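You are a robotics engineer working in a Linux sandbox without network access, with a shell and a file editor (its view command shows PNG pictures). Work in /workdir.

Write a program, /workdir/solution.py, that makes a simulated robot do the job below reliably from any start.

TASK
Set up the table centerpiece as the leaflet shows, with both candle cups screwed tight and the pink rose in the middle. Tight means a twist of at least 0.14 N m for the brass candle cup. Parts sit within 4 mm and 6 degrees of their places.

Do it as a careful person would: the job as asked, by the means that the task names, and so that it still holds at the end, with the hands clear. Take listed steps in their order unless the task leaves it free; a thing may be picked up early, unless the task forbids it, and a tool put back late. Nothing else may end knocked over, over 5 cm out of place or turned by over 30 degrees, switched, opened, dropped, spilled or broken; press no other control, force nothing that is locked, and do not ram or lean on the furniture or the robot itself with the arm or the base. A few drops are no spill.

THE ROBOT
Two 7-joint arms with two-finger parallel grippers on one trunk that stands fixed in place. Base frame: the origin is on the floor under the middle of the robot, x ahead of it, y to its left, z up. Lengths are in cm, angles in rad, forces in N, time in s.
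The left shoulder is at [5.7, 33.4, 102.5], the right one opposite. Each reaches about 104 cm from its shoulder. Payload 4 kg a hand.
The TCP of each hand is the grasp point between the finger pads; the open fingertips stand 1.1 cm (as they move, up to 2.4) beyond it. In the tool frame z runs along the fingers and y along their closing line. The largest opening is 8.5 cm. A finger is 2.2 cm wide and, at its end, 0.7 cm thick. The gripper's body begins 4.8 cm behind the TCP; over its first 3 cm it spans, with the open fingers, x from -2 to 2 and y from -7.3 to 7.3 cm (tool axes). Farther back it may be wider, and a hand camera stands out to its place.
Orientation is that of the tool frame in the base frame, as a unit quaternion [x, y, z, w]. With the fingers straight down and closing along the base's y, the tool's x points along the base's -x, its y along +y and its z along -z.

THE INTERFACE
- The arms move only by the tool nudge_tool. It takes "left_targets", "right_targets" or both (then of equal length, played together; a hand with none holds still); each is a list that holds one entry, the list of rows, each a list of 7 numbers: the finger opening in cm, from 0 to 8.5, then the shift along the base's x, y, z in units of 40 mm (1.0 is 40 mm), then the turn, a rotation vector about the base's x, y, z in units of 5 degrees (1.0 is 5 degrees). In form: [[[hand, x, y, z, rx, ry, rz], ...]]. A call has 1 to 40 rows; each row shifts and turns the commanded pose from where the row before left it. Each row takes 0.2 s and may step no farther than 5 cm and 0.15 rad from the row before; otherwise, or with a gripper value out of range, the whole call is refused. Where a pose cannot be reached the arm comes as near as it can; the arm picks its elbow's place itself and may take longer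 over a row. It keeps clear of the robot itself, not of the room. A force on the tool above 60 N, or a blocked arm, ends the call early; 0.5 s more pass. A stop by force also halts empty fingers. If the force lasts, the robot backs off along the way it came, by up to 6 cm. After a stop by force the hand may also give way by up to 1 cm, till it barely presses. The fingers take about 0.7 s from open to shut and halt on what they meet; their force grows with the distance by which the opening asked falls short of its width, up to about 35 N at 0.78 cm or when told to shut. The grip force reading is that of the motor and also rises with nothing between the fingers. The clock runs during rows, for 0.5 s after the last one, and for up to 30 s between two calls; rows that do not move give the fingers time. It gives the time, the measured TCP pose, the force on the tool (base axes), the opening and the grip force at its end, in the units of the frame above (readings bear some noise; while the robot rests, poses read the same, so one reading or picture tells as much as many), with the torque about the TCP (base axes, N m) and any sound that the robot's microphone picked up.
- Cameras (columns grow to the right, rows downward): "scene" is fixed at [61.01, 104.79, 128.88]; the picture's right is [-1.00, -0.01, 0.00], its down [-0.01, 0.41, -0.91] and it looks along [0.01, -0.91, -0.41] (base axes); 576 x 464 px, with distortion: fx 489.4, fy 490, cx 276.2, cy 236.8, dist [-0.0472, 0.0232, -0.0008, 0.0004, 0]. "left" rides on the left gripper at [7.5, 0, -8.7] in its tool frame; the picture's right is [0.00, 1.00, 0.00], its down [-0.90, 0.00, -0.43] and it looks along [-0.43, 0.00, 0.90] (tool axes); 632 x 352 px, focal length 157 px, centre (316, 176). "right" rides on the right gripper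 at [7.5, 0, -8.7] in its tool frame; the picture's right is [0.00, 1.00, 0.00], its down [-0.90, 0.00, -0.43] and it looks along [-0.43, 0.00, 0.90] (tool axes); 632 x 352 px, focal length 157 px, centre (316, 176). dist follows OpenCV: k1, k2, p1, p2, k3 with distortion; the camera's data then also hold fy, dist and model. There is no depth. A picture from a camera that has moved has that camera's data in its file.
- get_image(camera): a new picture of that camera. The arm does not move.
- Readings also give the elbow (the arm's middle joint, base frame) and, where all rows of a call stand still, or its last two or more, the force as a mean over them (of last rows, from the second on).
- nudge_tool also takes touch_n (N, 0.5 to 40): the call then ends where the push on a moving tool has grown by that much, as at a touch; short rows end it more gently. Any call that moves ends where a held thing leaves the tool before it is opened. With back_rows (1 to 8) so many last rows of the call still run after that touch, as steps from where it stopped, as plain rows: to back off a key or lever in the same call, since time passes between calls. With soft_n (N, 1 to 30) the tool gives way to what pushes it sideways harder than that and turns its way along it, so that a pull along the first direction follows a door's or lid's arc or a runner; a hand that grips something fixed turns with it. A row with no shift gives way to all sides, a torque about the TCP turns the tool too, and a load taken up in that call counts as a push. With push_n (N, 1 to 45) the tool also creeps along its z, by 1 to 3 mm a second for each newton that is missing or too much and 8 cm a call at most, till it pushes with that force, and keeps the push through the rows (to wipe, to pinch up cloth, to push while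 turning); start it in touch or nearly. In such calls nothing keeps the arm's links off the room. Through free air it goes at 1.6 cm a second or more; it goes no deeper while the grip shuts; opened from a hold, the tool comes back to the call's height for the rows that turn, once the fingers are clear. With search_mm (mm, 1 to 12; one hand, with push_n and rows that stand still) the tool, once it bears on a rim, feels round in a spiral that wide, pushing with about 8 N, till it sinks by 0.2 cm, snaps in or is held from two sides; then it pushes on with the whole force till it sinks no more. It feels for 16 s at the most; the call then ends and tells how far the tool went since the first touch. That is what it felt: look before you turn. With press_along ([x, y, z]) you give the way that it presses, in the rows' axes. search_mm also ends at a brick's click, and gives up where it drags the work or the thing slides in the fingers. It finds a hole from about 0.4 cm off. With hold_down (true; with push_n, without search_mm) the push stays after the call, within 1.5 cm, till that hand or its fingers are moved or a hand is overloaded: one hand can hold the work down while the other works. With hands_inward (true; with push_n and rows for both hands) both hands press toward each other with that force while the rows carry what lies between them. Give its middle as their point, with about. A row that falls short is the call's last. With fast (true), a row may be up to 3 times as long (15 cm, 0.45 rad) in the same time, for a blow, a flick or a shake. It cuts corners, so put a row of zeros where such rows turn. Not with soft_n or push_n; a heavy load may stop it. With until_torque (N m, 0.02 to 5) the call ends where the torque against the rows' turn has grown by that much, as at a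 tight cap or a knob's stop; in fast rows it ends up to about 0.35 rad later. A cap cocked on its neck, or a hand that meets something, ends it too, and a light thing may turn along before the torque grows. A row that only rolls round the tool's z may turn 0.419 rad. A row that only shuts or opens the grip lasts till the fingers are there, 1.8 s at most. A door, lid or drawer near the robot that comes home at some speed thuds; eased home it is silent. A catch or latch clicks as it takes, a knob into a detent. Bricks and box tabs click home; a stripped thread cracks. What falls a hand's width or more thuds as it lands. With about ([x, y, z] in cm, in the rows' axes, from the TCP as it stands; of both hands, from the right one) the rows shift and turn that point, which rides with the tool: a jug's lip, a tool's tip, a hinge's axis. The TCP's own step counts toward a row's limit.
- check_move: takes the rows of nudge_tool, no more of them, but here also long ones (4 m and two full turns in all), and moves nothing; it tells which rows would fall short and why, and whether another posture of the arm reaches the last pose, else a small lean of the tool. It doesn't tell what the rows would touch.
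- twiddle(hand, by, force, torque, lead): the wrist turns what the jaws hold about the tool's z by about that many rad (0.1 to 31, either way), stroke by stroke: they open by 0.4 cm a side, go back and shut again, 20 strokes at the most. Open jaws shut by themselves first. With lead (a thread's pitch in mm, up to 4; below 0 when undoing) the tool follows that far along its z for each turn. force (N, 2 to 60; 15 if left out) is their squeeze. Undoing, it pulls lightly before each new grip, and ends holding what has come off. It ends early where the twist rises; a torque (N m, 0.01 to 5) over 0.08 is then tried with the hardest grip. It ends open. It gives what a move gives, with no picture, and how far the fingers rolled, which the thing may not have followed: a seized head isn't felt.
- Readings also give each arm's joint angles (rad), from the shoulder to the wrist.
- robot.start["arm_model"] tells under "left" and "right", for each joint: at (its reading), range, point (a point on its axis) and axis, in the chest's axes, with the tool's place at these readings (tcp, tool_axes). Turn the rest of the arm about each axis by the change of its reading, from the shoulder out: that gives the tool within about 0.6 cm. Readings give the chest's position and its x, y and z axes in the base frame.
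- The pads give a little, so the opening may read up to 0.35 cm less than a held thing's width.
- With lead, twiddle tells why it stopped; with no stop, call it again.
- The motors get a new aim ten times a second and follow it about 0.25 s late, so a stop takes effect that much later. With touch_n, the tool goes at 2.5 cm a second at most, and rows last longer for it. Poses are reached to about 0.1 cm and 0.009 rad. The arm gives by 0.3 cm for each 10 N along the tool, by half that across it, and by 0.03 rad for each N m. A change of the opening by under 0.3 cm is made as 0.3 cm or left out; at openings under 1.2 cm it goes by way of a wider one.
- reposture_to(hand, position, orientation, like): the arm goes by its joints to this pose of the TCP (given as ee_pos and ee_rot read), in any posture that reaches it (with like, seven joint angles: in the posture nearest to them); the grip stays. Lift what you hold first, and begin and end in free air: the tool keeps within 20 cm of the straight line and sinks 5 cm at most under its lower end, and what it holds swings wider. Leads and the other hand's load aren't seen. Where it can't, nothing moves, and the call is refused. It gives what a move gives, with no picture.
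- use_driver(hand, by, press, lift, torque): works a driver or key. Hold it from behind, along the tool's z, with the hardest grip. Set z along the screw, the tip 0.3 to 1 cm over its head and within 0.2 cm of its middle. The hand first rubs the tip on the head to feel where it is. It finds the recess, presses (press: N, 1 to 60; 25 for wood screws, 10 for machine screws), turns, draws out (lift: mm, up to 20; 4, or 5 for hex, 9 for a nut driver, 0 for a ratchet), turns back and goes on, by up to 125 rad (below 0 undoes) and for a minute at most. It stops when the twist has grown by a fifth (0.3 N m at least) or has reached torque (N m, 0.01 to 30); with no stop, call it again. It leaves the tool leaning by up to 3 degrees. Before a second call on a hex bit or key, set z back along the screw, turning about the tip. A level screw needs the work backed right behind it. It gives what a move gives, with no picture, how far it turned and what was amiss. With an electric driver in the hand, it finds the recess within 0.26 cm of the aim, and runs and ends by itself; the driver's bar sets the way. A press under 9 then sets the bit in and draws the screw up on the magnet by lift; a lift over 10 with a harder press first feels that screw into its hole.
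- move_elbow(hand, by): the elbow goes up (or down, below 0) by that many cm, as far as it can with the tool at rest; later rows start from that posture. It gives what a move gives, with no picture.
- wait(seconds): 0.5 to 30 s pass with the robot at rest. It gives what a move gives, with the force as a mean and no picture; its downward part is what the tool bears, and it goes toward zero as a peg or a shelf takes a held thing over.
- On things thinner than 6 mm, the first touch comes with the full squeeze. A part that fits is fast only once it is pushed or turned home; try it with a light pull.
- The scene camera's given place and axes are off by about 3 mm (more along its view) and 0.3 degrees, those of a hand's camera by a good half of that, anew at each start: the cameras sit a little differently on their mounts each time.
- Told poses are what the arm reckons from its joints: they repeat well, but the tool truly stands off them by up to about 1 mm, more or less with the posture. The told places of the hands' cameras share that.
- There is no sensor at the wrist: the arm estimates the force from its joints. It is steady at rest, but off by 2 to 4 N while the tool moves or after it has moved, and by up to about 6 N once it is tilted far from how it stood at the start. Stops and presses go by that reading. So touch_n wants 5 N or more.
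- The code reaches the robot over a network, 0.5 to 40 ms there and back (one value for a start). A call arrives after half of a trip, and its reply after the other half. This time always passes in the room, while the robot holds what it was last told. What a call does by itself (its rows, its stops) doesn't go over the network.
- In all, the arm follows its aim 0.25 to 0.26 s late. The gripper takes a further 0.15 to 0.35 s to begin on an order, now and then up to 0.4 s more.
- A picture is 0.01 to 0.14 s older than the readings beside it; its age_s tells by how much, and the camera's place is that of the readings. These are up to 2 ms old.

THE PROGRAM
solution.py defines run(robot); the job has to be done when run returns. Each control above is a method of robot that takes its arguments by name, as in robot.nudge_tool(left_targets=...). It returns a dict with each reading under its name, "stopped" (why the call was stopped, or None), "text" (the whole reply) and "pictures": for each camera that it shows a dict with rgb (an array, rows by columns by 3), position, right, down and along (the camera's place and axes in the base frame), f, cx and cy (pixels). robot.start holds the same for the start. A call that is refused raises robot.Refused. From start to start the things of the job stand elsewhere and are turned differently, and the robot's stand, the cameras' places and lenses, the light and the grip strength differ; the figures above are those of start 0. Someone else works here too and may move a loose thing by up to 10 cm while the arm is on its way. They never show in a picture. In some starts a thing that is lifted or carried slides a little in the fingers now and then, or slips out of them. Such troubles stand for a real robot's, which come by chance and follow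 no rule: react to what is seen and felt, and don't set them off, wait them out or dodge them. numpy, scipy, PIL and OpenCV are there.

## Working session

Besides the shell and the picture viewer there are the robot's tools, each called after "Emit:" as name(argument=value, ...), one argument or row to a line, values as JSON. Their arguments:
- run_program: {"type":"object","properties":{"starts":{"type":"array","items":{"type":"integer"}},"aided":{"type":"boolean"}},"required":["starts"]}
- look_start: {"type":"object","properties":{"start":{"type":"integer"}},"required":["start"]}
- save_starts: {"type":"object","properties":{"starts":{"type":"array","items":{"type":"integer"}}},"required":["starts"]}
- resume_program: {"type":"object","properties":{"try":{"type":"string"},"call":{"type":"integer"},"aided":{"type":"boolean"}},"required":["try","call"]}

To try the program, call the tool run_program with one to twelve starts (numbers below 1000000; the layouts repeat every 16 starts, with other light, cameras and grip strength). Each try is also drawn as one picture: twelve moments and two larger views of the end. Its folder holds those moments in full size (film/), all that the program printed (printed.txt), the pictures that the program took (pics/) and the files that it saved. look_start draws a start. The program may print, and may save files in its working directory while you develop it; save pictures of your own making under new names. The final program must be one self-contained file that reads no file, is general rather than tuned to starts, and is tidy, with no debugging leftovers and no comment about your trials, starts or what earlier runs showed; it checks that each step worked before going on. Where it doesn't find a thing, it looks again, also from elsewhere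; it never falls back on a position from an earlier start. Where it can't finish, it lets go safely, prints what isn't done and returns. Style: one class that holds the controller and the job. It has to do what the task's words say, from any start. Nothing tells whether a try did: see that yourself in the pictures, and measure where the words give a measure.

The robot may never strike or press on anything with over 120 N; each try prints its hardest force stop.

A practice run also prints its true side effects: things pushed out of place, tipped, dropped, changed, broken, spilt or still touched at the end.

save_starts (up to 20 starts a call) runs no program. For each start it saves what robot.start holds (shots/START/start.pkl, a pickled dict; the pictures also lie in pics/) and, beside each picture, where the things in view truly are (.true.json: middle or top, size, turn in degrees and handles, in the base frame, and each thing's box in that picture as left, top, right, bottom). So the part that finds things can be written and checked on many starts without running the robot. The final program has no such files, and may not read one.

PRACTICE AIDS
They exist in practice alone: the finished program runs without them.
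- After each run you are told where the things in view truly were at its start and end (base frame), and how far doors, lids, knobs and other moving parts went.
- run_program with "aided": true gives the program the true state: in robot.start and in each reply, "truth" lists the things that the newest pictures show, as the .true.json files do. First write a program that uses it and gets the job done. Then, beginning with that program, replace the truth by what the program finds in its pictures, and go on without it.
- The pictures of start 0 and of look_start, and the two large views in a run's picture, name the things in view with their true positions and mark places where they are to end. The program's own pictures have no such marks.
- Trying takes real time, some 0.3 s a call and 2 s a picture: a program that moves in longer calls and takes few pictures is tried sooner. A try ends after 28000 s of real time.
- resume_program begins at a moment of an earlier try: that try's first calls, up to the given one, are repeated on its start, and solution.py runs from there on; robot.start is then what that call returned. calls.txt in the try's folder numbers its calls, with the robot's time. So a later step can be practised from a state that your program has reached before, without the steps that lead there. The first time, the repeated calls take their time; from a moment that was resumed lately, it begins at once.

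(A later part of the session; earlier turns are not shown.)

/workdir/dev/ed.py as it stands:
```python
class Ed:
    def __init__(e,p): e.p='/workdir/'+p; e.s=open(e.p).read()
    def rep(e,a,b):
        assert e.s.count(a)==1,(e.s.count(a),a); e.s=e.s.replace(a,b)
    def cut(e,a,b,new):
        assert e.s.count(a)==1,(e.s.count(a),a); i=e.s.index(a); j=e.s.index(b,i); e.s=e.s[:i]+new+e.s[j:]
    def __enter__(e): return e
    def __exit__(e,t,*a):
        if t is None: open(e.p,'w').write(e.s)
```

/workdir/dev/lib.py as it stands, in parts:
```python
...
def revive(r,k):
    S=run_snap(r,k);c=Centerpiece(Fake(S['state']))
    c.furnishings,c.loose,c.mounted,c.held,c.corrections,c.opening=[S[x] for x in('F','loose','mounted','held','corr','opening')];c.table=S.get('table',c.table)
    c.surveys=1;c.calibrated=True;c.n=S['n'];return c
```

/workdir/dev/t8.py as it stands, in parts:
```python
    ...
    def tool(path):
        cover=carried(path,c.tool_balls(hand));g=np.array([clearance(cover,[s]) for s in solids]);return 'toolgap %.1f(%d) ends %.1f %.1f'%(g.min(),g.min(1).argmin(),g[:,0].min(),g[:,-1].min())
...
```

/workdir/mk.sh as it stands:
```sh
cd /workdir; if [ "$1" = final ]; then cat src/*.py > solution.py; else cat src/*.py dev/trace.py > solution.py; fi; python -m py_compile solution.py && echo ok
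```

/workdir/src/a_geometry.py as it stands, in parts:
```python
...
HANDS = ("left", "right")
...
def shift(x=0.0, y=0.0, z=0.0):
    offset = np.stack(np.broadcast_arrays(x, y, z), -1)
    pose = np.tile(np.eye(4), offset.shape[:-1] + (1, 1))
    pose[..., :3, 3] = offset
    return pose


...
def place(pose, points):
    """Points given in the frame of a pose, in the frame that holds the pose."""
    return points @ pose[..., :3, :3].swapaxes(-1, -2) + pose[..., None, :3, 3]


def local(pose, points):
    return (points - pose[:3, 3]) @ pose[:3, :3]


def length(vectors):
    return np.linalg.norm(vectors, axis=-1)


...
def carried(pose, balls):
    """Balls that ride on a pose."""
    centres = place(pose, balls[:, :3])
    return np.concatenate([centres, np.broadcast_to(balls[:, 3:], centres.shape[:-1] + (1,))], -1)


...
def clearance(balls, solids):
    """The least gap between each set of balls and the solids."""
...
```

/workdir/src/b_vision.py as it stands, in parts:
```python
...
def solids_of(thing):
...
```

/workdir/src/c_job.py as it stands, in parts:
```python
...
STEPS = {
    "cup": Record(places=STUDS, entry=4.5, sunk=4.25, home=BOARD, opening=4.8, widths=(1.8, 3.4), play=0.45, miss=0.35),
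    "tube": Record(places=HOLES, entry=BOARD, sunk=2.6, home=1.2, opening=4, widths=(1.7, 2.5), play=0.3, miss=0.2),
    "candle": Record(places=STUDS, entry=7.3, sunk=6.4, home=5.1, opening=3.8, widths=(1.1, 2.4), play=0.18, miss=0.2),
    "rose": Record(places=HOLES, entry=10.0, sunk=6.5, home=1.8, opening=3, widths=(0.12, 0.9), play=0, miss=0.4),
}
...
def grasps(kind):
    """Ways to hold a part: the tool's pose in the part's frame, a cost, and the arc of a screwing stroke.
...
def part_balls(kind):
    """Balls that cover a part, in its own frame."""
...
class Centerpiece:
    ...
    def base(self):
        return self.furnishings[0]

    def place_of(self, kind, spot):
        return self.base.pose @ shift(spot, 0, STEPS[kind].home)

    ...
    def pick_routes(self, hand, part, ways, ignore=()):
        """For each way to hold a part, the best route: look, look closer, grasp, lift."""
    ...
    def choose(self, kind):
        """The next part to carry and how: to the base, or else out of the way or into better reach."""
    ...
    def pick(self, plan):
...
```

```bash
cd /workdir && cat src/b_vision.py
```

```text
# ---------------------------------------------------------------- pictures

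TABLE = 74.0


def pose_of(state, hand):
    pose = shift(*state[hand + "_ee_pos"])
    pose[:3, :3] = Rotation.from_quat(state[hand + "_ee_rot"]).as_matrix()
    return pose


def balance(rgb, usable):
    """The picture scaled so that the pale grey of the table top reads (1, 1, 1)."""
    pixels = rgb[::3, ::3][usable[::3, ::3]] + 1
    pixels = pixels[pixels[:, 1] >= np.percentile(pixels[:, 1], 40)]
    chroma = np.log(pixels[:, ::2] / pixels[:, 1:2])
    middle = np.zeros(2)
    for radius in (0.25, 0.15, 0.08):
        spread = length(chroma - middle)
        grey = spread <= max(radius, np.percentile(spread, 3))
        middle = np.median(chroma[grey], 0)
    return rgb / np.median(pixels[grey], 0).astype(np.float32)


def make_view(camera, picture, robot_balls, correction):
    """A pinhole picture with its camera's told pose and a mask of what the robot doesn't hide."""
    lens = np.array([[picture["f"], 0, picture["cx"] - 0.5],
                     [0, picture.get("fy", picture["f"]), picture["cy"] - 0.5], [0, 0, 1]])
    rgb = np.asarray(picture["rgb"], np.float32)
    height, width = rgb.shape[:2]
    if picture.get("dist") is not None:
        maps = cv2.initUndistortRectifyMap(lens, np.asarray(picture["dist"], float), None, lens,
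                                           (width, height), cv2.CV_32FC1)
        rgb = cv2.remap(rgb, *maps, cv2.INTER_CUBIC, borderMode=cv2.BORDER_REPLICATE).clip(0, 255)
    told = shift(*picture["position"])
    told[:3, :3] = Rotation.from_matrix(np.stack([picture[k] for k in ("right", "down", "along")], 1)).as_matrix()
    told = told @ correction
    balls = robot_balls[length(robot_balls[:, :3] - told[:3, 3]) > robot_balls[:, 3] + 0.5]
    view = Record(camera=camera, told=told, pose=told, lens=lens, size=(width, height), balls=balls, maps={})
    free = ~behind_robot(view, told[:3, 3] + 90 * unit(pixel_rays(view)))
    view.free = cv2.resize(free.astype(np.uint8), view.size, interpolation=cv2.INTER_NEAREST) > 0
    view.colour = balance(rgb, view.free)
    return view


def pixel_rays(view):
    """The rays of unit depth through every fourth pixel, in base axes."""
    rows, columns = np.mgrid[1.5:view.size[1]:4, 1.5:view.size[0]:4]
    return np.stack([columns, rows, np.ones_like(rows)], -1) @ np.linalg.inv(view.lens).T @ view.pose[:3, :3].T


def behind_robot(view, points):
    rays, centres = points - view.pose[:3, 3], view.balls[:, :3] - view.pose[:3, 3]
    nearest = unit(rays) @ centres.T
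    aside = length(centres) ** 2 - nearest ** 2
    return ((nearest > 0) & (nearest < length(rays)[..., None]) & (aside < (view.balls[:, 3] + 0.1) ** 2)).any(-1)


def project(view, points):
    rays = local(view.pose, points) @ view.lens.T
    return rays[..., :2] / np.maximum(rays[..., 2:], 0.1)


def sample(image, pixels):
    pixels = pixels.astype(np.float32)
    return cv2.remap(image, pixels[..., 0], pixels[..., 1], cv2.INTER_LINEAR, borderMode=cv2.BORDER_REPLICATE)


# Each colour's hue and how far it may be off (degrees), and the least strength at which it counts in full.
COLOURS = {"brass": (-73, 13, 0.7), "glass": (-158, 26, 0.13), "wax": (6, 17, 0.7), "stem": (-115, 40, 0.22),
           "pink": (27, 22, 0.35), "wood": (-47, 30, 0.3)}


def ramp(value, low, high):
    return np.clip((value - low) / (high - low), 0, 1)


def likeness(colour, name):
    """How much balanced pixels look like a named colour, from 0 to 1."""
    if name == "dark":
        return -np.log(colour.max(-1) + 0.1)
    logs = np.log(colour + 0.04)
    red, blue = logs[..., 0] - logs[..., 1], logs[..., 2] - logs[..., 1]
    if name == "grey":
        return ramp(np.hypot(red, blue), 0.25, 0.1)
    hue, spread, strength = COLOURS[name]
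    off = np.abs(wrap(np.arctan2(blue, red) - np.radians(hue))) / np.radians(spread)
    return ramp(off, 1, 0.6) * ramp(np.hypot(red, blue), strength / 2, strength)


def evidence(view, name):
    """A map of where a picture shows a colour, or the fine grey pattern of white petals."""
    if name not in view.maps:
        smooth, square = cv2.GaussianBlur(view.colour, (0, 0), 0.6), np.ones((3, 3))
        if name == "petals":
            spread = cv2.morphologyEx(np.log(smooth[..., 1] + 0.1), cv2.MORPH_GRADIENT, square)
            found = np.maximum(ramp(spread, 0.06, 0.2), ramp(smooth[..., 1], 0.7, 0.5)) * ramp(smooth[..., 1], 0.2, 0.4)
            found = np.maximum(found * likeness(smooth, "grey"), likeness(smooth, "pink"))
        else:
            found = likeness(smooth, name)
        if name == "stem":
            # From afar a stem is a thin dark line that has lost most of its green.
            logs, disc = np.log(smooth + 0.04), cv2.getStructuringElement(cv2.MORPH_ELLIPSE, (7, 7))
            darker = cv2.morphologyEx(logs[..., 0], cv2.MORPH_BLACKHAT, disc)
            greener = cv2.morphologyEx(cv2.blur(logs[..., 0] - logs[..., 1], (2, 2)), cv2.MORPH_BLACKHAT, disc)
            found = np.maximum(found, ramp(darker, 0.12, 0.3) * (0.45 + 0.55 * ramp(greener, 0.012, 0.04)))
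        view.maps[name] = found.astype(np.float32)
    return view.maps[name]


# ---------------------------------------------------------------- searching the space over the table

CELL = 0.5
ROOM = np.array([[18.0, -42.0, TABLE - 3.75], [116.0, 68.0, TABLE + 20.0]])


def sight_depth(view, blocks):
    """How far each pixel sees before the robot or one of some blocks is in the way."""
    rays = pixel_rays(view)
    depth = np.full(rays.shape[:2], 500.0)
    for solid in blocks:
        ways, start = rays @ solid.pose[:3, :3] + 1e-9, local(solid.pose, view.pose[:3, 3])
        ends = np.stack([(-solid.half - start) / ways, (solid.half - start) / ways])
        enter, leave = ends.min(0).max(-1), ends.max(0).min(-1)
        depth = np.where((0 < enter) & (enter < leave), np.minimum(depth, enter), depth)
    return cv2.resize(depth, view.size, interpolation=cv2.INTER_NEAREST) * view.free


def vote(views, name, blocks=(), room=ROOM):
    """For each cell of the room, the share of the pictures that see it and show a colour there."""
    nx, ny, nz = ((room[1] - room[0]) / CELL).astype(int) + 1
    total, count = np.zeros((2, nz, ny, nx), np.float32)
    for view in views:
        found = cv2.dilate(evidence(view, name), np.ones((3, 3))) if name == "stem" else evidence(view, name)
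        image = np.dstack([found, sight_depth(view, blocks)]).astype(np.float32)
        matrix = view.lens @ (np.linalg.inv(view.pose) @ shift(*room[0]))[:3] * [CELL, CELL, CELL, 1]
        depths = np.add.outer(np.arange(ny) * matrix[2, 1], np.arange(nx) * matrix[2, 0]).astype(np.float32)
        for k in range(nz):
            plane = np.stack([matrix[:, 0], matrix[:, 1], matrix[:, 2] * k + matrix[:, 3]], 1)
            layer = cv2.warpPerspective(image, plane, (nx, ny), flags=cv2.INTER_NEAREST | cv2.WARP_INVERSE_MAP)
            depth = depths + np.float32(plane[2, 2])
            seen = (depth > 3) & (depth < layer[..., 1])
            total[k] += layer[..., 0] * seen
            count[k] += seen
    return Record(origin=room[0], share=(total / (count + 1.5)).T)


def share_at(votes, points):
    cells = np.moveaxis((points - votes.origin) / CELL, -1, 0)
    return ndimage.map_coordinates(votes.share, cells, order=1, mode="grid-constant")


def best_places(votes, inside, outside, count):
    """Poses on the table at which the inside points of a template have votes and the outside points none."""
    margin = 60
    share = np.pad(np.moveaxis(votes.share, Z, 0), ((0, 0), (margin, margin), (margin, margin)), "edge")
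    nx, ny = votes.share.shape[:2]
    yaws = np.radians(np.arange(-90, 270, 3))
    scores = np.zeros((len(yaws), nx, ny), np.float32)
    for score, yaw in zip(scores, yaws):
        for points, sign in ((inside, 1), (outside, -1)):
            cells = np.round((place(turn(Z, yaw), points) + [0, 0, TABLE - votes.origin[Z]]) / CELL).astype(int)
            for i, j, k in cells + [margin, margin, 0]:
                score += share[k, i:i + nx, j:j + ny] * (sign / len(points))
    found = []
    for _ in range(count):
        k, i, j = np.unravel_index(scores.argmax(), scores.shape)
        found.append((shift(*votes.origin[:2] + CELL * np.array([i, j]), TABLE) @ turn(Z, yaws[k]), scores[k, i, j]))
        scores[:, max(i - 30, 0):i + 30, max(j - 30, 0):j + 30] = -1
    return found


def fill(votes, solid, margin, share=0.0):
    reach = length(solid.half) + margin
    low = np.maximum((solid.pose[:3, 3] - reach - votes.origin) / CELL, 0).astype(int)
    high = np.maximum((solid.pose[:3, 3] + reach - votes.origin) / CELL + 2, 0).astype(int)
    part = votes.share[low[X]:high[X], low[Y]:high[Y], low[Z]:high[Z]]
    centres = votes.origin + CELL * (np.moveaxis(np.indices(part.shape), 0, -1) + low)
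    part[distance(solid, centres) < margin] = share


def best_rod(votes, size, girth, lying):
    """The middle, the direction and the mean share of the straight piece with the most votes."""
    cells = np.argwhere(votes.share > max(0.15, 0.4 * votes.share.max()))
    if not len(cells):
        return None, None, 0.0
    seeds = votes.origin + CELL * cells[np.argsort(-votes.share[tuple(cells.T)])[:3000]]
    seeds = seeds[::len(seeds) // 600 + 1]
    axes = [np.array([0.0, 0.0, 1.0])]
    if lying:
        axes += [aim(*np.radians([heading, lean]))[:3, Z] for heading in range(0, 180, 6) for lean in range(55, 126, 7)]
    axes = np.array(axes)

    def score(middles, directions):
        steps = np.linspace(-size / 2, size / 2, 11)[:, None]
        points = middles[:, None, None] + directions[None, :, None] * steps
        if girth:
            points = (points[..., ::5, None, :] + ring(girth, 0, 8)).reshape(points.shape[:2] + (-1, 3))
        return share_at(votes, points).mean(-1)

    scores = score(seeds, axes)
    scores[seeds[:, Z] > TABLE + 7, 1:] = 0
    seed, axis = np.unravel_index(scores.argmax(), scores.shape)
    near = np.array(list(itertools.product((-0.5, -0.25, 0, 0.25, 0.5), repeat=3)))
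    middles = (seeds[seed] + near + np.arange(-3, 3.1, 0.5)[:, None, None] * axes[axis]).reshape(-1, 3)
    directions = unit(axes[axis] + 0.12 * near[::3]) if axis else axes[:1]
    scores = score(middles, directions)
    middle, direction = np.unravel_index(scores.argmax(), scores.shape)
    return middles[middle], directions[direction], scores.max()


# ---------------------------------------------------------------- the things and their shapes


def ring(radius, height, count=20):
    angles = np.arange(count) * 2 * np.pi / count
    return np.stack([radius * np.cos(angles), radius * np.sin(angles), np.full(count, height)], -1)


def lathe(*profile):
    return np.concatenate([ring(radius, height) for radius, height in profile])


def grid(xs, ys, zs):
    return np.array(list(itertools.product(xs, ys, zs)), float)


BOARD = 3.6
BOARDS = {"base": (19.0, 4.25), "rack": (14.0, 3.5)}
HOLES, STUDS = (-7.0, 0.0, 7.0), (-15.5, 15.5)
LEAFLET_SHEET = shift(0, -9.6, 0) @ turn(X, np.radians(-27))

# Convex pieces whose outlines show in a picture, each with its colour.
OUTLINES = {
    "base": [("wood", grid((-19, 19), (-4.25, 4.25), (0, BOARD)))]
    + [("dark", ring(1.2, BOARD) + [x, 0, 0]) for x in HOLES],
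    "rack": [("wood", grid((-14, 14), (-3.5, 3.5), (0, BOARD)))],
    "cup": [("brass", lathe((1.1, 0), (1.1, 1.2))), ("brass", lathe((2.5, 1.2), (2.5, 1.4))),
            ("brass", lathe((1.5, 1.4), (1.5, 3.7))), ("dark", ring(1.17, 3.7))],
    "tube": [("glass", lathe((1.05, 0), (1.05, 8.8)))],
    "candle": [("wax", lathe((1.04, 0.05), (0.98, 6), (0.9, 10), (0.79, 13.6), (0.18, 15.05)))],
    "rose": [("stem", lathe((0.25, 0.08), (0.25, 14.4))),
             ("petals", lathe((0.6, 14.7), (1.5, 15.25), (1.93, 15.95), (1.98, 16.65), (1.2, 17.45)))],
}

# For each kind of part: how many there are, its colour, the stretch of its axis that shows that colour,
# and the drums (radius, from, to) that cover it.
PARTS = {
    "cup": Record(count=2, colour="brass", shows=(1.0, 3.0), drums=((1.5, 0, 3.7), (2.5, 1.1, 1.35))),
    "tube": Record(count=3, colour="glass", shows=(0.5, 8.5), drums=((1.1, 0, 8.8),)),
    "candle": Record(count=2, colour="wax", shows=(2.5, 14.5), drums=((1.05, 0, 15.3),)),
    "rose": Record(count=3, colour="stem", shows=(1.0, 14.5), drums=((0.3, 0, 14.6), (2.1, 14.6, 17.6))),
}
TUBE_LENGTH, ROSE_HEAD, HEAD_RADIUS = 8.8, 16.1, 1.97
# How each kind of part can rest on the table: how far it is tipped (degrees), and the height of its foot.
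RESTS = {"cup": ((0, 0), (48, 0.85), (114, 2.85)), "tube": ((0, 0), (90, 1.05)), "candle": ((0, 0), (90, 1.05)),
         "rose": ((83.5, 0.3),)}


def middle_of(part):
    return part.pose @ shift(z=np.mean(PARTS[part.kind].shows))


def turned_over(part):
    """The pose of a tube or candle that fills the same space, end for end."""
    return part.pose @ shift(z=PARTS[part.kind].drums[0][2]) @ turn(Y, np.pi)


def solids_of(thing):
    if thing.kind in PARTS:
        return [drum(thing.pose, *size) for size in PARTS[thing.kind].drums]
    if thing.kind == "leaflet":
        return [block(thing.pose @ LEAFLET_SHEET @ shift(0, 0.2, 15), (21.8, 1.0, 15.5)),
                block(thing.pose @ shift(0, 6, 10), (21.8, 4.5, 10)), block(thing.pose @ shift(z=1), (21.8, 9.6, 1))]
    return [block(thing.pose @ shift(z=BOARD / 2), (*BOARDS[thing.kind], BOARD / 2))]


def find_furnishings(views):
    """The base, the two racks and the leaflet, roughly, each with a score."""
    votes, found = vote(views, "wood"), []
    for kind, count in (("base", 1), ("rack", 2)):
        long, wide = BOARDS[kind]
        inside = grid(np.linspace(0.8 - long, long - 0.8, 8), (0.8 - wide, wide - 0.8), [BOARD - 0.3])
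        outside = np.concatenate([grid(np.linspace(-long, long, 6), (-wide - 1.2, wide + 1.2), [BOARD + 0.3]),
                                  grid((-long - 1.2, long + 1.2), (-2, 0, 2), [BOARD + 0.3])])
        for pose, score in best_places(votes, inside, outside, count):
            found.append(Record(kind=kind, pose=pose, score=score))
            fill(votes, solids_of(found[-1])[0], 0.5)
    # The drawings of the wooden base on the leaflet, each from one end to the other, across and up the sheet.
    drawings = [((-19, 19.9), (-11.3, 18.8)), ((-9.3, 19.1), (-1.3, 18)), ((0.6, 19.1), (8.5, 18)),
                ((-8.5, 5.7), (3.3, 4)), ((6.3, 8), (18.8, 8)), ((6.3, 5.8), (18.8, 5.8))]
    printed = np.concatenate([np.linspace((a[0], 0, a[1]), (b[0], 0, b[1]), 4) for a, b in drawings])
    blank = np.concatenate([printed[:12] - [0, 0, 2.8], printed[12:16] - [0, 0, 2.6], printed[16:20] + [0, 0, 2.5]])
    pose, score = best_places(votes, place(LEAFLET_SHEET, printed), place(LEAFLET_SHEET, blank), 1)[0]
    return found + [Record(kind="leaflet", pose=pose, score=score)]


def find_table(views, boards):
    """The table top as a block, from the corner that it turns toward the robot."""
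    votes = vote(views, "grey", boards, np.array([[10.0, -45.0, TABLE], [80.0, 45.0, TABLE]]))
    for board in boards:
        fill(votes, board, 0.5, 0.8)
    inside, outside = (grid(np.arange(2, 29, 2), side * np.array([0.4, 0.9, 1.5]), [0]) for side in (1, -1))
    corner, _ = best_places(votes, *(np.vstack([edge, edge[:, [Y, X, Z]]]) for edge in (inside, outside)), 1)[0]
    return block(corner @ shift(59.5, 59.5, -2.5), (60, 60, 2.5))


def seen_share(views, name, points):
    """The mean evidence for a colour at some points, over the pictures that show them."""
    total, count = 0.0, 0
    for view in views:
        pixels = project(view, points)
        shown = in_picture(view, pixels) & ~behind_robot(view, points)
        total += sample(evidence(view, name), pixels[None])[0] @ shown
        count += shown.sum()
    return total / (count + 1)


def in_picture(view, pixels, margin=2):
    return ((pixels > margin) & (pixels < np.array(view.size) - 1 - margin)).all(-1)


def head_points(pose):
    return place(pose, np.concatenate([ring(1.3, ROSE_HEAD + 0.5, 8), ring(0.9, ROSE_HEAD - 0.5, 6)]))


def hidden(view, points, solids):
    """Which points a picture does not show, as they lie outside it or behind the robot or a solid."""
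    unseen = ~in_picture(view, project(view, points), 4) | behind_robot(view, points)
    sight = points[:, None] + unit(view.pose[:3, 3] - points)[:, None] * np.geomspace(0.5, 16, 12)[:, None]
    for solid in solids:
        unseen |= distance(solid, sight).min(-1) <= 0
    return unseen


def log_colours(view, points):
    return np.log(sample(cv2.GaussianBlur(view.colour, (0, 0), 0.6), project(view, points)[None])[0] + 0.04)


def end_contrast(views, pose, solids):
    """How much the foot of a lying tube differs from its middle; the thick bottom does, the mouth hardly."""
    points = place(pose, grid([0], [0], (0.3, 0.6, 0.9, 1.2, 2.4, 2.8, 3.2)))
    reds = [log_colours(view, points)[:, 0] for view in views if not hidden(view, points, solids).any()]
    return np.median([np.abs(red[:4] - red[4:].mean()).mean() for red in reds] or [0.025])


def bottom_up(views, pose):
    """Whether a tube in the base shows its green bottom from above, where an open mouth shows the wood."""
    points = place(pose, ring(0.3, TUBE_LENGTH, 6))
    slants = [(np.degrees(np.arccos(unit(view.pose[:3, 3] - points[0])[Z])), view) for view in views]
    for slant, view in sorted(slants, key=lambda pair: pair[0]):
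        if 12 < slant < 32 and not hidden(view, points, ()).any():
            red, green, _ = log_colours(view, points).mean(0)
            return green > red + 0.045
    return False


def find_parts(views, kind, count, solids):
    """The likeliest places of parts of one kind outside the given solids, roughly, each with a score."""
    part, found = PARTS[kind], []
    votes = vote(views, part.colour, [solid for solid in solids if len(solid.half) == 3])
    for solid in solids:
        fill(votes, solid, 0.3)
    for _ in range(count):
        middle, axis, score = best_rod(votes, np.ptp(part.shows), 1.5 * (kind == "cup"), kind != "cup")
        if middle is None:
            break
        poses = [along(middle - way * np.mean(part.shows), way) for way in (axis, -axis)]
        if kind == "rose":
            heads = [seen_share(views, "petals", head_points(pose)) + 0.1 * np.tanh(10 * pose[Z, Z]) for pose in poses]
            poses = [poses[np.argmax(heads)]]
        found.append(Record(kind=kind, pose=poses[0], score=score))
        fill(votes, drum(poses[0], part.drums[0][0], -2.5, part.drums[-1][2] + 1), 2.1)
    return found


# ---------------------------------------------------------------- fitting outlines to edges


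def contour(view, thing):
    """Points on a thing's outline in a picture, with their outward normals and their pieces' colours."""
    hulls = []
    for colour, corners in OUTLINES[thing.kind]:
        corners = place(thing.pose, corners)
        facing = colour != "dark" or unit(view.pose[:3, 3] - corners[0]) @ thing.pose[:3, Z] > 0.6
        if facing and local(view.pose, corners)[:, Z].min() > 1.5:
            corners = corners[cv2.convexHull(project(view, corners).astype(np.float32), returnPoints=False)[:, 0]]
            corners = np.concatenate([corners, corners[:1]])
            pixels = project(view, corners)
            sides = np.diff(pixels, axis=0)
            hulls.append((colour, corners, pixels, unit(sides[:, ::-1] * [1, -1])))
    for colour, corners, pixels, normals in hulls:
        run = np.concatenate([[0], np.cumsum(length(np.diff(corners, axis=0)))])
        count = int(np.clip(length(np.diff(pixels, axis=0)).sum() / 2, 8, 120))
        spots = (np.arange(count) + 0.5) * run[-1] / count
        points = np.stack([np.interp(spots, run, column) for column in corners.T], -1)
        outer = np.ones(count, bool)
        for other_colour, _, other_pixels, other_normals in hulls:
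            if other_colour == colour and other_pixels is not pixels:
                outer &= ((project(view, points)[:, None] - other_pixels[:-1]) * other_normals).sum(-1).max(-1) > 0.7
        yield colour, points[outer], normals[np.searchsorted(run, spots) - 1][outer]


def edges(view, thing, solids, reach):
    """For each visible outline point: the point, its normal, the pixels from it to the edge, and a weight."""
    found = [np.zeros((0, 7))]
    near = [solid for solid in solids if length(solid.pose[:3, 3] - thing.pose[:3, 3]) < length(solid.half) + 30]
    for colour, points, normals in contour(view, thing):
        shown = ~hidden(view, points, near)
        if not shown.any():
            continue
        points, normals = points[shown], normals[shown]
        steps = np.arange(-reach - 3, reach + 3.1, 0.5)
        line = project(view, points)[:, None] + normals[:, None] * steps[:, None]
        colours, like = sample(view.colour, line), sample(evidence(view, colour), line)
        change = length(colours[:, 7:-5] - colours[:, 5:-7])
        gate = np.maximum(like[:, 2:-10], like[:, 4:-8]) - np.minimum(like[:, 9:-3], like[:, 12:])
        if colour == "stem":
            change *= colours[:, 7:-5, 0] > colours[:, 5:-7, 0]
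        if colour == "glass":
            # Seen at a slant, glass shows no tint at its outline, so that any edge has to do.
            steep = np.abs(unit(view.pose[:3, 3] - points) @ thing.pose[:3, Z])
            gate = np.maximum(gate, 0.5 * ramp(steep, 0.5, 0.7)[:, None])
        steps = steps[6:-6]
        peak = (change * ramp(gate, 0.1, 0.6) / (1 + (steps / reach) ** 2)).argmax(-1)[:, None]
        top = np.take_along_axis(change, peak, 1)
        around = np.maximum(change - 0.5 * top, 0) * (np.abs(steps - steps[peak]) < 1.6) + 1e-9 * (steps == steps[peak])
        weights = ramp(np.take_along_axis(gate, peak, 1), 0.1, 0.5) * ramp(top, 0.02, 0.08)
        lit = (colours.max((1, 2)) > 0.42) | (weights[:, 0] > 0.2)
        found.append(np.column_stack([points, normals, around @ steps / around.sum(-1), weights])[lit])
    return np.concatenate(found)


def nudged(pose, change):
    return pose @ shift(*change[:3]) @ spin(change[3:])


def refine(things, views, solids, slacks, reaches=(5, 3, 2, 2), mounts=None):
    """Moves things till their outlines lie on the pictures' edges, and notes how much of each outline does.

    A slack is (frame, six spreads): how far that thing may shift along and turn about that frame's axes.
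    With mounts (camera: six spreads) the cameras' places are corrected too, and the corrections returned.
    """
    cameras = list(mounts or {})
    spreads = np.concatenate([spread for _, spread in slacks] + [mounts[camera] for camera in cameras])
    changes = np.zeros((len(things) + len(cameras), 6))
    for view in views:
        if view.camera in cameras:
            changes[len(things) + cameras.index(view.camera)] = np.concatenate(
                difference(np.eye(4), np.linalg.inv(view.told) @ view.pose))
    holds = [np.linalg.inv(frame) @ thing.pose for thing, (frame, _) in zip(things, slacks)]
    for reach in reaches:
        normal, pull = np.diag(1 / spreads ** 2), -changes.ravel() / spreads ** 2
        for i, thing in enumerate(things):
            others = [solid for owner, solid in solids if owner is not thing]
            thing.matched = thing.shown = 0.0
            for view in views:
                found = edges(view, thing, others, reach)
                points, offsets = found[:, :3], found[:, 5]
                rays = local(view.pose, points)
                across = found[:, 3:5] * np.diag(view.lens)[:2] / rays[:, 2:]
                slope = np.column_stack([across, -(across * rays[:, :2]).sum(-1) / rays[:, Z]]) @ view.pose[:3, :3].T
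                movers = [(i, nudged(slacks[i][0], changes[i]), 1)]
                if view.camera in cameras:
                    movers.append((len(things) + cameras.index(view.camera), view.pose, -1))
                rates = np.zeros((len(points), len(changes), 6))
                for k, frame, sign in movers:
                    rates[:, k] = sign * np.hstack([slope @ frame[:3, :3],
                                                    np.cross(points - frame[:3, 3], slope) @ frame[:3, :3]])
                rates = rates.reshape(len(points), changes.size)
                weights = 0.5 * found[:, 6] / (1 + (offsets / (0.4 * reach)) ** 2) ** 2
                normal += rates.T @ (weights[:, None] * rates)
                pull += rates.T @ (weights * offsets)
                thing.matched += found[:, 6] @ (np.abs(offsets) < 1.2)
                thing.shown += len(points)
        changes += np.linalg.solve(normal, pull).reshape(-1, 6)
        for thing, (frame, _), hold, change in zip(things, slacks, holds, changes):
            thing.pose = nudged(frame, change) @ hold
            thing.support = thing.matched / max(thing.shown, 1)
        corrections = {camera: nudged(np.eye(4), change) for camera, change in zip(cameras, changes[len(things):])}
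        for view in views:
            if view.camera in corrections:
                view.pose = view.told @ corrections[view.camera]
    return corrections


def refine_from(thing, starts, views, solids, slack):
    """Refines a thing from each of several poses, and keeps the result that lies on the most edges."""
    results = []
    for thing.pose in starts:
        refine([thing], views, solids, [slack], (6, 4, 3, 2))
        results.append((thing.matched, thing.support, thing.pose))
    thing.matched, thing.support, thing.pose = max(results, key=lambda result: result[0])
```

```bash
cd /workdir && cat dev/trace.py dev/lib.py dev/ex23.py dev/mkres.py; ls runs/061_start211 runs/062_start202
```

```text
# ================= development tracer (not part of the final program)
import pickle as _pk, time as _tm, traceback as _tb, functools as _ft
np.set_printoptions(precision=2, suppress=True, linewidth=200)
_NAMES={'cup':'cup','tube':'tube','candle':'taper','rose':'silk','base':'base','rack':'holder','leaflet':'leaf'}
_MID={'cup':1.85,'tube':4.4,'candle':7.5,'rose':8.8,'base':2.25,'rack':1.8,'leaflet':13.25}
_log=open('log.txt','w',buffering=1)
_G=Record(c=None,truth=None,n=0,calls=0,depth=0)
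def L(*a):
    print('%6.1f #%d'%(_G.c.state['time'] if _G.c else 0,_G.calls),' '*_G.depth,*a,file=_log)
def _err(t):
    T=[u for u in (_G.truth or []) if _NAMES[t.kind] in u['name']]
    c=place(t.pose,np.array([[0,0,_MID[t.kind]]]))[0]
    tilt=np.degrees(np.arccos(np.clip(t.pose[2,2],-1,1)))
    s='%s@%s t%.1f'%(t.kind,c,tilt)
    if T:
        u=min(T,key=lambda u:length(c-u['centre']))
        a=tilt-u.get('tilt',0) if t.kind in PARTS else (np.degrees(np.arctan2(t.pose[1,0],t.pose[0,0]))-u['yaw']+45)%90-45
        s+=' ERR%s %.1f'%(c-u['centre'],a)
    return s+' sup%.2f'%getattr(t,'support',-1)
class _Robot:
    def __init__(s,r): s.r=r; s.start=r.start; s.Refused=r.Refused
    def __getattr__(s,name):
        def f(**k):
            try: out=getattr(s.r,name)(**k)
            except s.Refused as e: L('REFUSED',name,str(e)[:80]); raise
            _G.calls+=1
            if out.get('time',0)>2600: raise TimeoutError('dev time limit')
            if out.get('truth') and name=='get_image':
                new={u['name']+str(np.round(u['centre'],-1)):u for u in out['truth']}
                _G.truth=(_G.truth if _G.stamp==_G.c.state['time'] and _G.truth else [])+list(out['truth']); _G.stamp=_G.c.state['time']
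            if name=='get_image':
                _G.n+=1
                pic=out['pictures'][k['camera']]
                _G.pics.append(dict(pic,cam=k['camera'],state={a:b for a,b in _G.c.state.items() if a not in('pictures','text','truth')},truth=out.get('truth'),n=_G.n))
                L('pic',_G.n,k['camera'])
            else:
                h=k.get('hand') or ('left' if 'left_targets' in k else 'right' if 'right_targets' in k else None)
                if h:
                    ex={a:b for a,b in k.items() if a in('touch_n','until_torque','push_n','search_mm','soft_n')}
                    rows=len(k[h+'_targets'][0]) if h+'_targets' in k else name
                    print('%6.1f #%d'%(out['time'],_G.calls),' '*_G.depth,'.',h[0],rows,ex or '',np.array(out[h+'_ee_pos']),'w%.2f'%out[h+'_width'],'F',np.array(out[h+'_ft_force']).round(1),'T',np.array(out[h+'_ft_torque']),(out['stopped'] or '')[:60],out.get('sound') or '',file=_log)
            return out
        return f
_G.stamp=None;_G.pics=[]
def _wrap(name,after=None,before=None):
    f=getattr(Centerpiece,name)
    @_ft.wraps(f)
    def g(self,*a,**k):
        L('>',name,before(self,*a,**k) if before else ''); _G.depth+=1; t=_tm.process_time()
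        try: r=f(self,*a,**k)
        except Exception as e:
            _G.depth-=1; L('!',name,repr(e),after(self,None,*a,**k) if after and name in('sight','gauge') and (name=='sight' or self.held) else ''); raise
        _G.depth-=1
        if after: L('<',name,after(self,r,*a,**k),'cpu%.1f'%(_tm.process_time()-t))
        return r
    setattr(Centerpiece,name,g)
def _way(w): return 'h%.1f t%.0f'%(place(w,np.array([[0,0,1.4]]))[0,2],np.degrees(np.arccos(np.clip(-w[2,2],-1,1))))
def _snap(self):
    _pk.dump(dict(F=self.furnishings,loose=self.loose,mounted=self.mounted,held=self.held,corr=self.corrections,table=self.table,n=_G.n,opening=self.opening,
        state={a:b for a,b in self.state.items() if a not in('pictures','text','truth')}),open('snap%04d.pkl'%_G.calls,'wb'))
    return ''
_wrap('survey',lambda s,r,*a,**k:str(r)+_snap(s)+''.join('\n        '+_err(t)+(' P' if getattr(t,'pink',0) else '')+' sc%.2f'%getattr(t,'score',0) for t in s.standing()))
_wrap('choose',lambda s,r,k:r and '%s %s -> %s %s c%.1f arc%.0f'%(r.pick.hand,_err(r.part),r.set.spot,_way(r.way.tool),r.cost,np.degrees(r.way.arc)),lambda s,k:k+_snap(s))
_wrap('sight',lambda s,r,p,*a,**k:_err(p),lambda s,*a,**k:_snap(s))
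_rf=refine
def refine(things,*a,**k):
    r=_rf(things,*a,**k); thing=things[0]; _G.fit=Record(kind=thing.kind,pose=thing.pose,support=thing.support); _G.fit2=Record(kind=things[-1].kind,pose=things[-1].pose,support=things[-1].support); return r
_wrap('tube_offset',lambda s,r,*a,**k:str(r)+' '+_err(_G.fit)+' | '+_err(_G.fit2),lambda s,*a,**k:_snap(s))
_wrap('sits',lambda s,r,kd,sp,*a,**k:str(r)+' '+_err(_G.fit)+(' RESET' if (kd,sp) not in s.mounted else ''),lambda s,*a,**k:_snap(s))
_wrap('gauge',lambda s,r,*a,**k:str(r)+' '+_err(s.held.part)+' '+_way(np.linalg.inv(s.held.hold))+' | '+_err(s.base),lambda s,*a,**k:_snap(s))
_wrap('watch',lambda s,r,*a,**k:r)
_wrap('route_for_held',lambda s,r,*a,**k:'%s c%.1f arc%.0f'%(r.spot,r.cost,np.degrees(r.arc)))
_wrap('screw',lambda s,r,h,c,a:'turns %.2f'%c.turns)
for _n in('pick','mount','put_aside','let_go','tighten','give_up'): _wrap(_n)
MOST_IN_A_ROW=5
def run(robot):
    _G.c=c=Centerpiece(_Robot(robot))
    try: c.work()
    except Exception: print(_tb.format_exc()[-900:])
    finally:
        _pk.dump(_G.pics,open('views.pkl','wb'))
        print('t=%.0f calls=%d'%(c.state['time'],_G.calls))
import pickle,time,glob,sys,os
import numpy as np
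np.set_printoptions(precision=2,suppress=True,linewidth=170)
SRC=''.join(open(f).read() for f in sorted(glob.glob('/workdir/src/*.py')))
open('/tmp/sol_%d.py'%os.getpid(),'w').write(SRC)
exec(compile(SRC,'/tmp/sol_%d.py'%os.getpid(),'exec'))
def robot_balls(st): return np.concatenate([arm_balls(h,np.array(st[h+'_joint angles']),hand_balls(st[h+'_width'])) for h in HANDS])
def load(s):
    d=pickle.load(open(f'/workdir/data/s{s}.pkl','rb'))
    return [make_view(v['cam'],v,robot_balls(v['state']),np.eye(4)) for v in d['views']],d['truth']
def u8(c): return (np.clip(c*185,0,255)[...,::-1]).astype(np.uint8).copy()
def sheet(ims,cols,out='/workdir/v/a.png'):
    H=max(i.shape[0] for i in ims);W=max(i.shape[1] for i in ims)
    ims=[cv2.copyMakeBorder(i,0,H-i.shape[0],0,W-i.shape[1],0) for i in ims]
    while len(ims)%cols: ims.append(0*ims[0])
    cv2.imwrite(out,np.vstack([np.hstack(ims[i:i+cols]) for i in range(0,len(ims),cols)]))
def run_dir(n): return glob.glob('/workdir/runs/%s*'%n)[0]
def run_pics(n): return {p['n']:p for p in pickle.load(open(run_dir(n)+'/views.pkl','rb'))}
def run_snap(n,k=None):
    fs=sorted(glob.glob(run_dir(n)+'/snap*.pkl'))
    if k is not None: fs=[f for f in fs if int(f[-8:-4])<=k]
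    return pickle.load(open(fs[-1],'rb'))
def pview(p,corr=None): return make_view(p['cam'],p,robot_balls(p['state']),np.eye(4) if corr is None else corr[p['cam']])
def overlay(v,things,centre,half=12,size=400,solids=(),reach=3):
    c=project(v,np.array([centre]))[0];d=local(v.pose,np.array([centre]))[0,2];r=half*v.lens[0,0]/d;k=size/(2*r)
    M=np.array([[k,0,size/2-k*c[0]],[0,k,size/2-k*c[1]]]);im=cv2.warpAffine(u8(v.colour),M,(size,size),flags=cv2.INTER_CUBIC)
    P=lambda q:tuple(np.round((M@np.r_[q,1])*8).astype(int))
    for t in things:
        for col,pts,n in contour(v,t):
            for q in project(v,pts): cv2.circle(im,P(q),4,(255,128,0),-1,cv2.LINE_AA,3)
        e=edges(v,t,list(solids),reach)
        for row,q in zip(e,project(v,e[:,:3])):
            cv2.circle(im,P(q),8,(0,255,0),-1,cv2.LINE_AA,3)
            if row[6]>.2: cv2.circle(im,P(q+row[3:5]*row[5]),8,(0,0,255),-1,cv2.LINE_AA,3)
    return im
class Fake:
    Refused=KeyError
    def __init__(s,st): s.start=st
def revive(r,k):
    S=run_snap(r,k);c=Centerpiece(Fake(S['state']))
    c.furnishings,c.loose,c.mounted,c.held,c.corrections,c.opening=[S[x] for x in('F','loose','mounted','held','corr','opening')];c.table=S.get('table',c.table)
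    c.surveys=1;c.calibrated=True;c.n=S['n'];return c

def run(robot):
    _G.c=c=Centerpiece(_Robot(robot));c.surveys=0
    c.survey()
    for p in list(c.loose):
        for spot in STEPS[p.kind].places:
            if length(p.pose[:3,3]-c.place_of(p.kind,spot)[:3,3])<1.6 and (p.kind,spot) not in c.mounted:
                c.loose=[q for q in c.loose if q is not p];c.mounted[p.kind,spot]=p;p.done=True;p.doubtful=False;p.turns=3;p.pose=c.place_of(p.kind,spot)
    print(list(c.mounted),[_err(p) for p in c.loose])
    for i in range(2):
        print(c.survey(),list(c.mounted),[_err(p) for p in c.loose])
    _pk.dump(_G.pics,open('views.pkl','wb'))
# mkres.py run call script [trace]: solution.py = src + the state of that run at that call + script
import sys,glob,base64,pickle
r,k,script=sys.argv[1],int(sys.argv[2]),sys.argv[3]
f=[f for f in sorted(glob.glob('/workdir/runs/%s/snap*.pkl'%r)) if int(f[-8:-4])<=k][-1];print(f)
src=''.join(open(f).read() for f in sorted(glob.glob('/workdir/src/*.py')))
if len(sys.argv)>4: src+=open('/workdir/dev/trace.py').read()
src+='''
import pickle,base64
def revived(robot):
    S=pickle.loads(base64.b64decode(%r));c=Centerpiece(robot)
    c.furnishings,c.loose,c.mounted,c.held,c.corrections,c.opening=[S[x] for x in('F','loose','mounted','held','corr','opening')]
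    c.table=S.get('table');c.surveys=1;c.calibrated=True;return c
'''%base64.b64encode(pickle.dumps({a:b for a,b in pickle.load(open(f,'rb')).items() if a!='bare'}))
open('/workdir/solution.py','w').write(src+open(script).read())
runs/061_start211:
calls.txt
film
film.png
log.txt
pics
printed.txt
snap0042.pkl
snap0084.pkl
snap0126.pkl
solution.py
views.pkl

runs/062_start202:
calls.txt
film
film.png
log.txt
pics
printed.txt
snap0042.pkl
snap0084.pkl
snap0126.pkl
solution.py
views.pkl
```

```bash
cd /workdir && sh mk.sh final && cat runs/061_start211/printed.txt && cat runs/062_start202/printed.txt && cd dev && cat > d1.py <<'E'
from lib import *
c=revive('061',126)
print(list(c.mounted))
for p in c.loose: print(p.kind,p.pose[:3,3],p.pose[:3,2],p.pink)
print('leaf',c.furnishings[3].pose, c.furnishings[3].score)
print('base',c.base.pose)
for f in c.furnishings[1:3]: print('rack',f.pose[:3,3],f.pose[:3,0])
print('table',c.table.pose)
for part in c.loose:
    rise = shift(z=np.arange(0.4, 9, 0.4)) @ part.pose
    for th in c.furnishings:
        for s in solids_of(th): print(th.kind, clearance(carried(rise, part_balls(part.kind)), [s]).round(1))
    print('local in leaflet', local(c.furnishings[3].pose, place(part.pose,np.array([[0,0,0],[0,0,16.1]]))))
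    for h in HANDS: print(h, len(c.pick_routes(h,part,grasps('rose'))))
E
python d1.py
```

```text
ok
[('cup', -15.5), ('cup', 15.5), ('tube', -7.0), ('tube', 0.0), ('tube', 7.0), ('candle', 15.5), ('candle', -15.5), ('rose', 0.0), ('rose', 7.0)] ['rose@[ 63.89 -15.63  75.16] t83.6 ERR[-0.31 -0.23 -0.04] -0.4 sup0.72']
True [('cup', -15.5), ('cup', 15.5), ('tube', -7.0), ('tube', 0.0), ('tube', 7.0), ('candle', 15.5), ('candle', -15.5), ('rose', 0.0), ('rose', 7.0)] ['rose@[ 64.38 -15.18  75.19] t83.9 ERR[ 0.18  0.22 -0.01] -0.1 sup0.79']
True [('cup', -15.5), ('cup', 15.5), ('tube', -7.0), ('tube', 0.0), ('tube', 7.0), ('candle', 15.5), ('candle', -15.5), ('rose', 0.0), ('rose', 7.0)] ['rose@[ 63.7  -15.86  75.12] t83.3 ERR[-0.5  -0.46 -0.08] -0.7 sup0.71']
[('cup', 15.5), ('cup', -15.5), ('tube', 7.0), ('tube', -7.0), ('tube', 0.0), ('candle', 15.5), ('candle', -15.5), ('rose', 7.0), ('rose', 0.0), ('rose', -7.0)] []
True [('cup', 15.5), ('cup', -15.5), ('tube', 7.0), ('tube', -7.0), ('tube', 0.0), ('candle', 15.5), ('candle', -15.5), ('rose', 7.0), ('rose', 0.0)] ['rose@[68.76 17.04 84.72] t6.2 ERR[ 0.06 -0.16  0.12] -0.8 sup0.71']
True [('cup', 15.5), ('cup', -15.5), ('tube', 7.0), ('tube', -7.0), ('tube', 0.0), ('candle', 15.5), ('candle', -15.5), ('rose', 7.0), ('rose', 0.0)] ['rose@[59.9   6.53 84.65] t2.0 ERR[ 0.1  -0.17  0.05] -1.0 sup0.76']
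[('cup', -15.5), ('cup', 15.5), ('tube', -7.0), ('tube', 0.0), ('tube', 7.0), ('candle', 15.5), ('candle', -15.5), ('rose', 0.0), ('rose', 7.0)]
rose [ 57.35 -21.87  74.09] [0.72 0.68 0.12] False
leaf [[-0.63  0.78  0.   87.  ]
 [-0.78 -0.63  0.   -6.5 ]
 [ 0.    0.    1.   74.  ]
 [ 0.    0.    0.    1.  ]] 0.59918267
base [[ 0.73 -0.68  0.   65.83]
 [ 0.68  0.73 -0.   12.12]
 [ 0.    0.    1.   73.98]
 [ 0.    0.    0.    1.  ]]
rack [83.86 29.94 74.01] [ 0.71 -0.71  0.  ]
rack [44.26 -6.65 73.95] [ 0.71 -0.71 -0.  ]
table [[  0.71   0.71   0.   106.15]
 [ -0.71   0.71   0.     3.5 ]
 [  0.     0.     1.    71.5 ]
 [  0.     0.     0.     1.  ]]
base [12.6 12.6 12.6 12.6 12.6 12.6 12.6 12.7 12.7 12.8 12.9 12.9 13.  13.1 13.2 13.3 13.5 13.6 13.8 13.9 14.1 14.3]
rack [99. 99. 99. 99. 99. 99. 99. 99. 99. 99. 99. 99. 99. 99. 99. 99. 99. 99. 99. 99. 99. 99.]
rack [5.7 5.7 5.7 5.7 5.7 5.7 5.7 5.7 5.7 5.8 5.8 5.9 6.  6.1 6.3 6.4 6.6 6.8 7.  7.3 7.5 7.8]
leaflet [-0.3 -0.2  0.   0.2  0.4  0.6  0.7  0.9  1.1  1.3  1.5  1.7  1.8  2.   2.2  2.4  2.6  2.7  2.9  3.1  3.3  3.5]
leaflet [10.7 10.7 10.7 10.7 10.7 10.7 10.7 10.7 10.7 10.7 10.7 10.7 10.7 10.7 10.7 10.7 10.7 10.7 10.7 10.7 10.7 10.7]
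leaflet [-0.4 -0.3 -0.1  0.2  0.5  0.8  1.1  1.5  1.8  2.2  2.6  3.   3.3  3.7  4.1  4.5  4.9  5.3  5.7  6.   6.4  6.8]
local in leaflet [[ 30.61 -13.37   0.09]
 [ 14.75 -11.27   1.97]]
left 0
right 0
```

View /workdir/runs/061_start211/film.png

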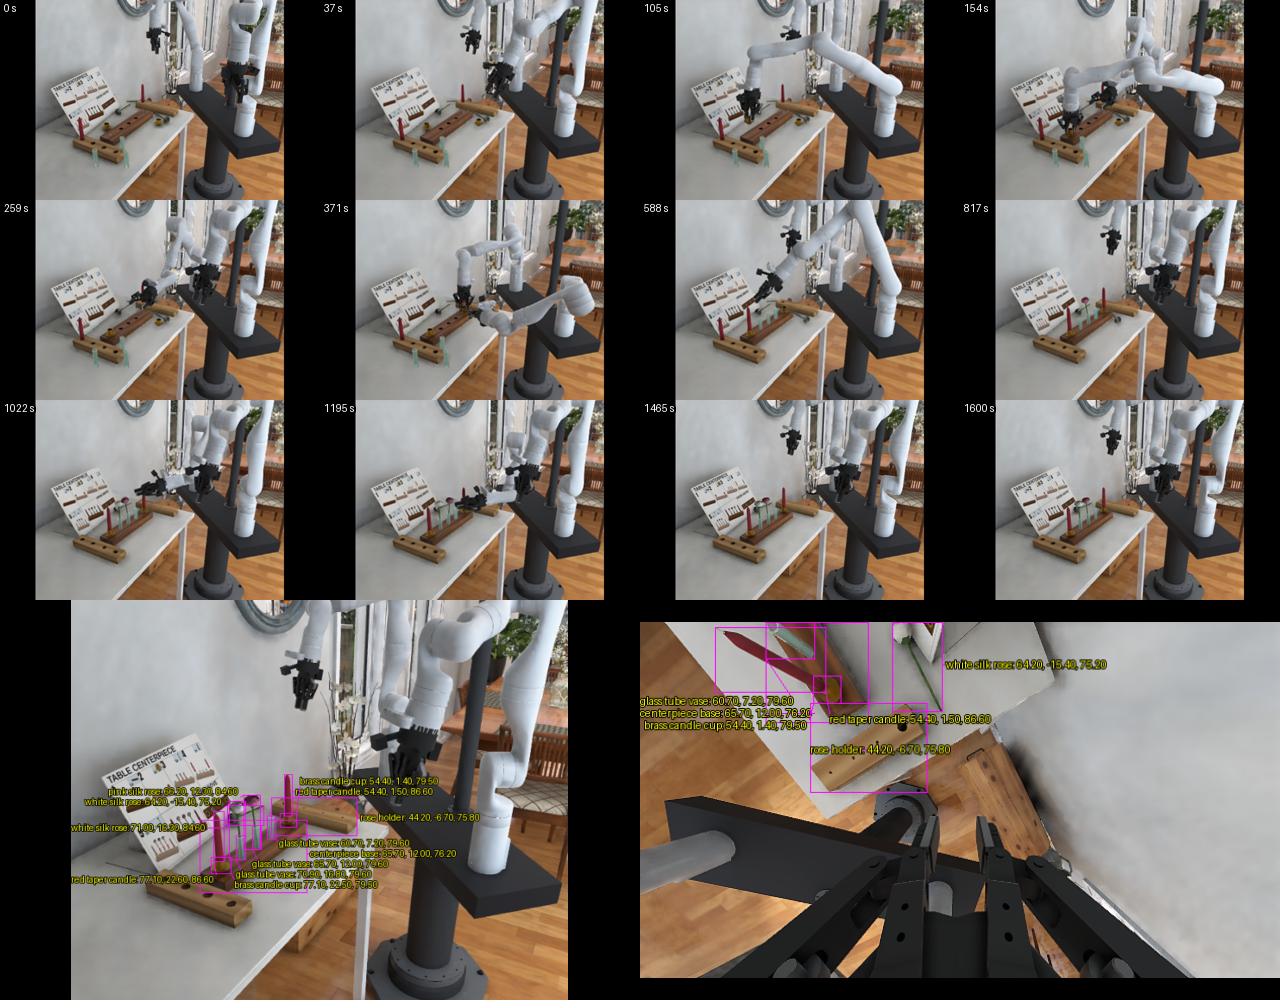

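```bash
cd /workdir/dev && python - <<'E'
from ed import Ed
with Ed('src/c_job.py') as e:
    e.rep('''        rise = shift(z=np.arange(0.4, 9, 0.4)) @ part.pose
        if clearance(carried(rise, part_balls(part.kind)), others).min() < -0.3:
            return {}
''','''        gaps = clearance(carried(shift(z=np.arange(0, 9, 0.4)) @ part.pose, part_balls(part.kind)), others)
        if gaps.min() < min(gaps[0], 0) - 0.3:
            return {}
''')
E
cat > d1.py <<'E'
from lib import *
for k in (42,84,126):
    c=revive('061',k)
    if k==42:
        for p in list(c.loose):
            for spot in STEPS[p.kind].places:
                if length(p.pose[:3,3]-c.place_of(p.kind,spot)[:3,3])<1.6 and (p.kind,spot) not in c.mounted:
                    c.loose=[q for q in c.loose if q is not p];c.mounted[p.kind,spot]=p;p.done=True;p.pose=c.place_of(p.kind,spot)
    for part in c.loose:
        ways=grasps('rose')
        for h in HANDS:
            r=c.pick_routes(h,part,ways); print(h,len(r),[(round(float(place(ways[i].tool,np.array([[0,0,1.4]]))[0,2]),1),round(float(v.cost),1)) for i,v in r.items()][:12])
    t=time.time()
    try:
        p=c.choose('rose');print(p.pick.hand,p.set.spot,p.cost,p.way.tool[:3,3],p.pick.keys[2],time.time()-t)
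    except RuntimeError as e: print(e,time.time()-t)
E
python d1.py
```

```text
left 0 []
right 8 [(6.7, 0.9), (6.8, 0.9), (6.9, 1.0), (6.7, 1.5), (6.8, 1.6), (6.9, 2.0), (7.0, 3.2), (7.0, 4.4)]
right -7.0 10.898485729363975 [-1.93  0.    7.  ] [[  0.73   0.68   0.01  62.42]
 [  0.68  -0.73  -0.   -16.98]
 [  0.01   0.01  -1.    76.88]
 [  0.     0.     0.     1.  ]] 0.41205787658691406
left 0 []
right 6 [(6.7, 3.2), (6.8, 3.4), (6.9, 3.5), (6.7, 3.8), (6.8, 4.0), (6.9, 4.5)]
right -7.0 13.409877026352474 [-1.93  0.    7.  ] [[  0.73   0.69  -0.01  62.96]
 [  0.69  -0.73   0.02 -16.57]
 [  0.    -0.02  -1.    76.92]
 [  0.     0.     0.     1.  ]] 0.4015786647796631
left 0 []
right 6 [(6.8, 0.4), (6.9, 0.4), (6.8, 1.0), (6.9, 1.4), (7.0, 2.3), (7.0, 3.4)]
right -7.0 10.298090756400144 [-1.93  0.    7.  ] [[  0.73   0.69   0.02  62.22]
 [  0.69  -0.73  -0.   -17.22]
 [  0.01   0.02  -1.    76.82]
 [  0.     0.     0.     1.  ]] 0.4187345504760742
```

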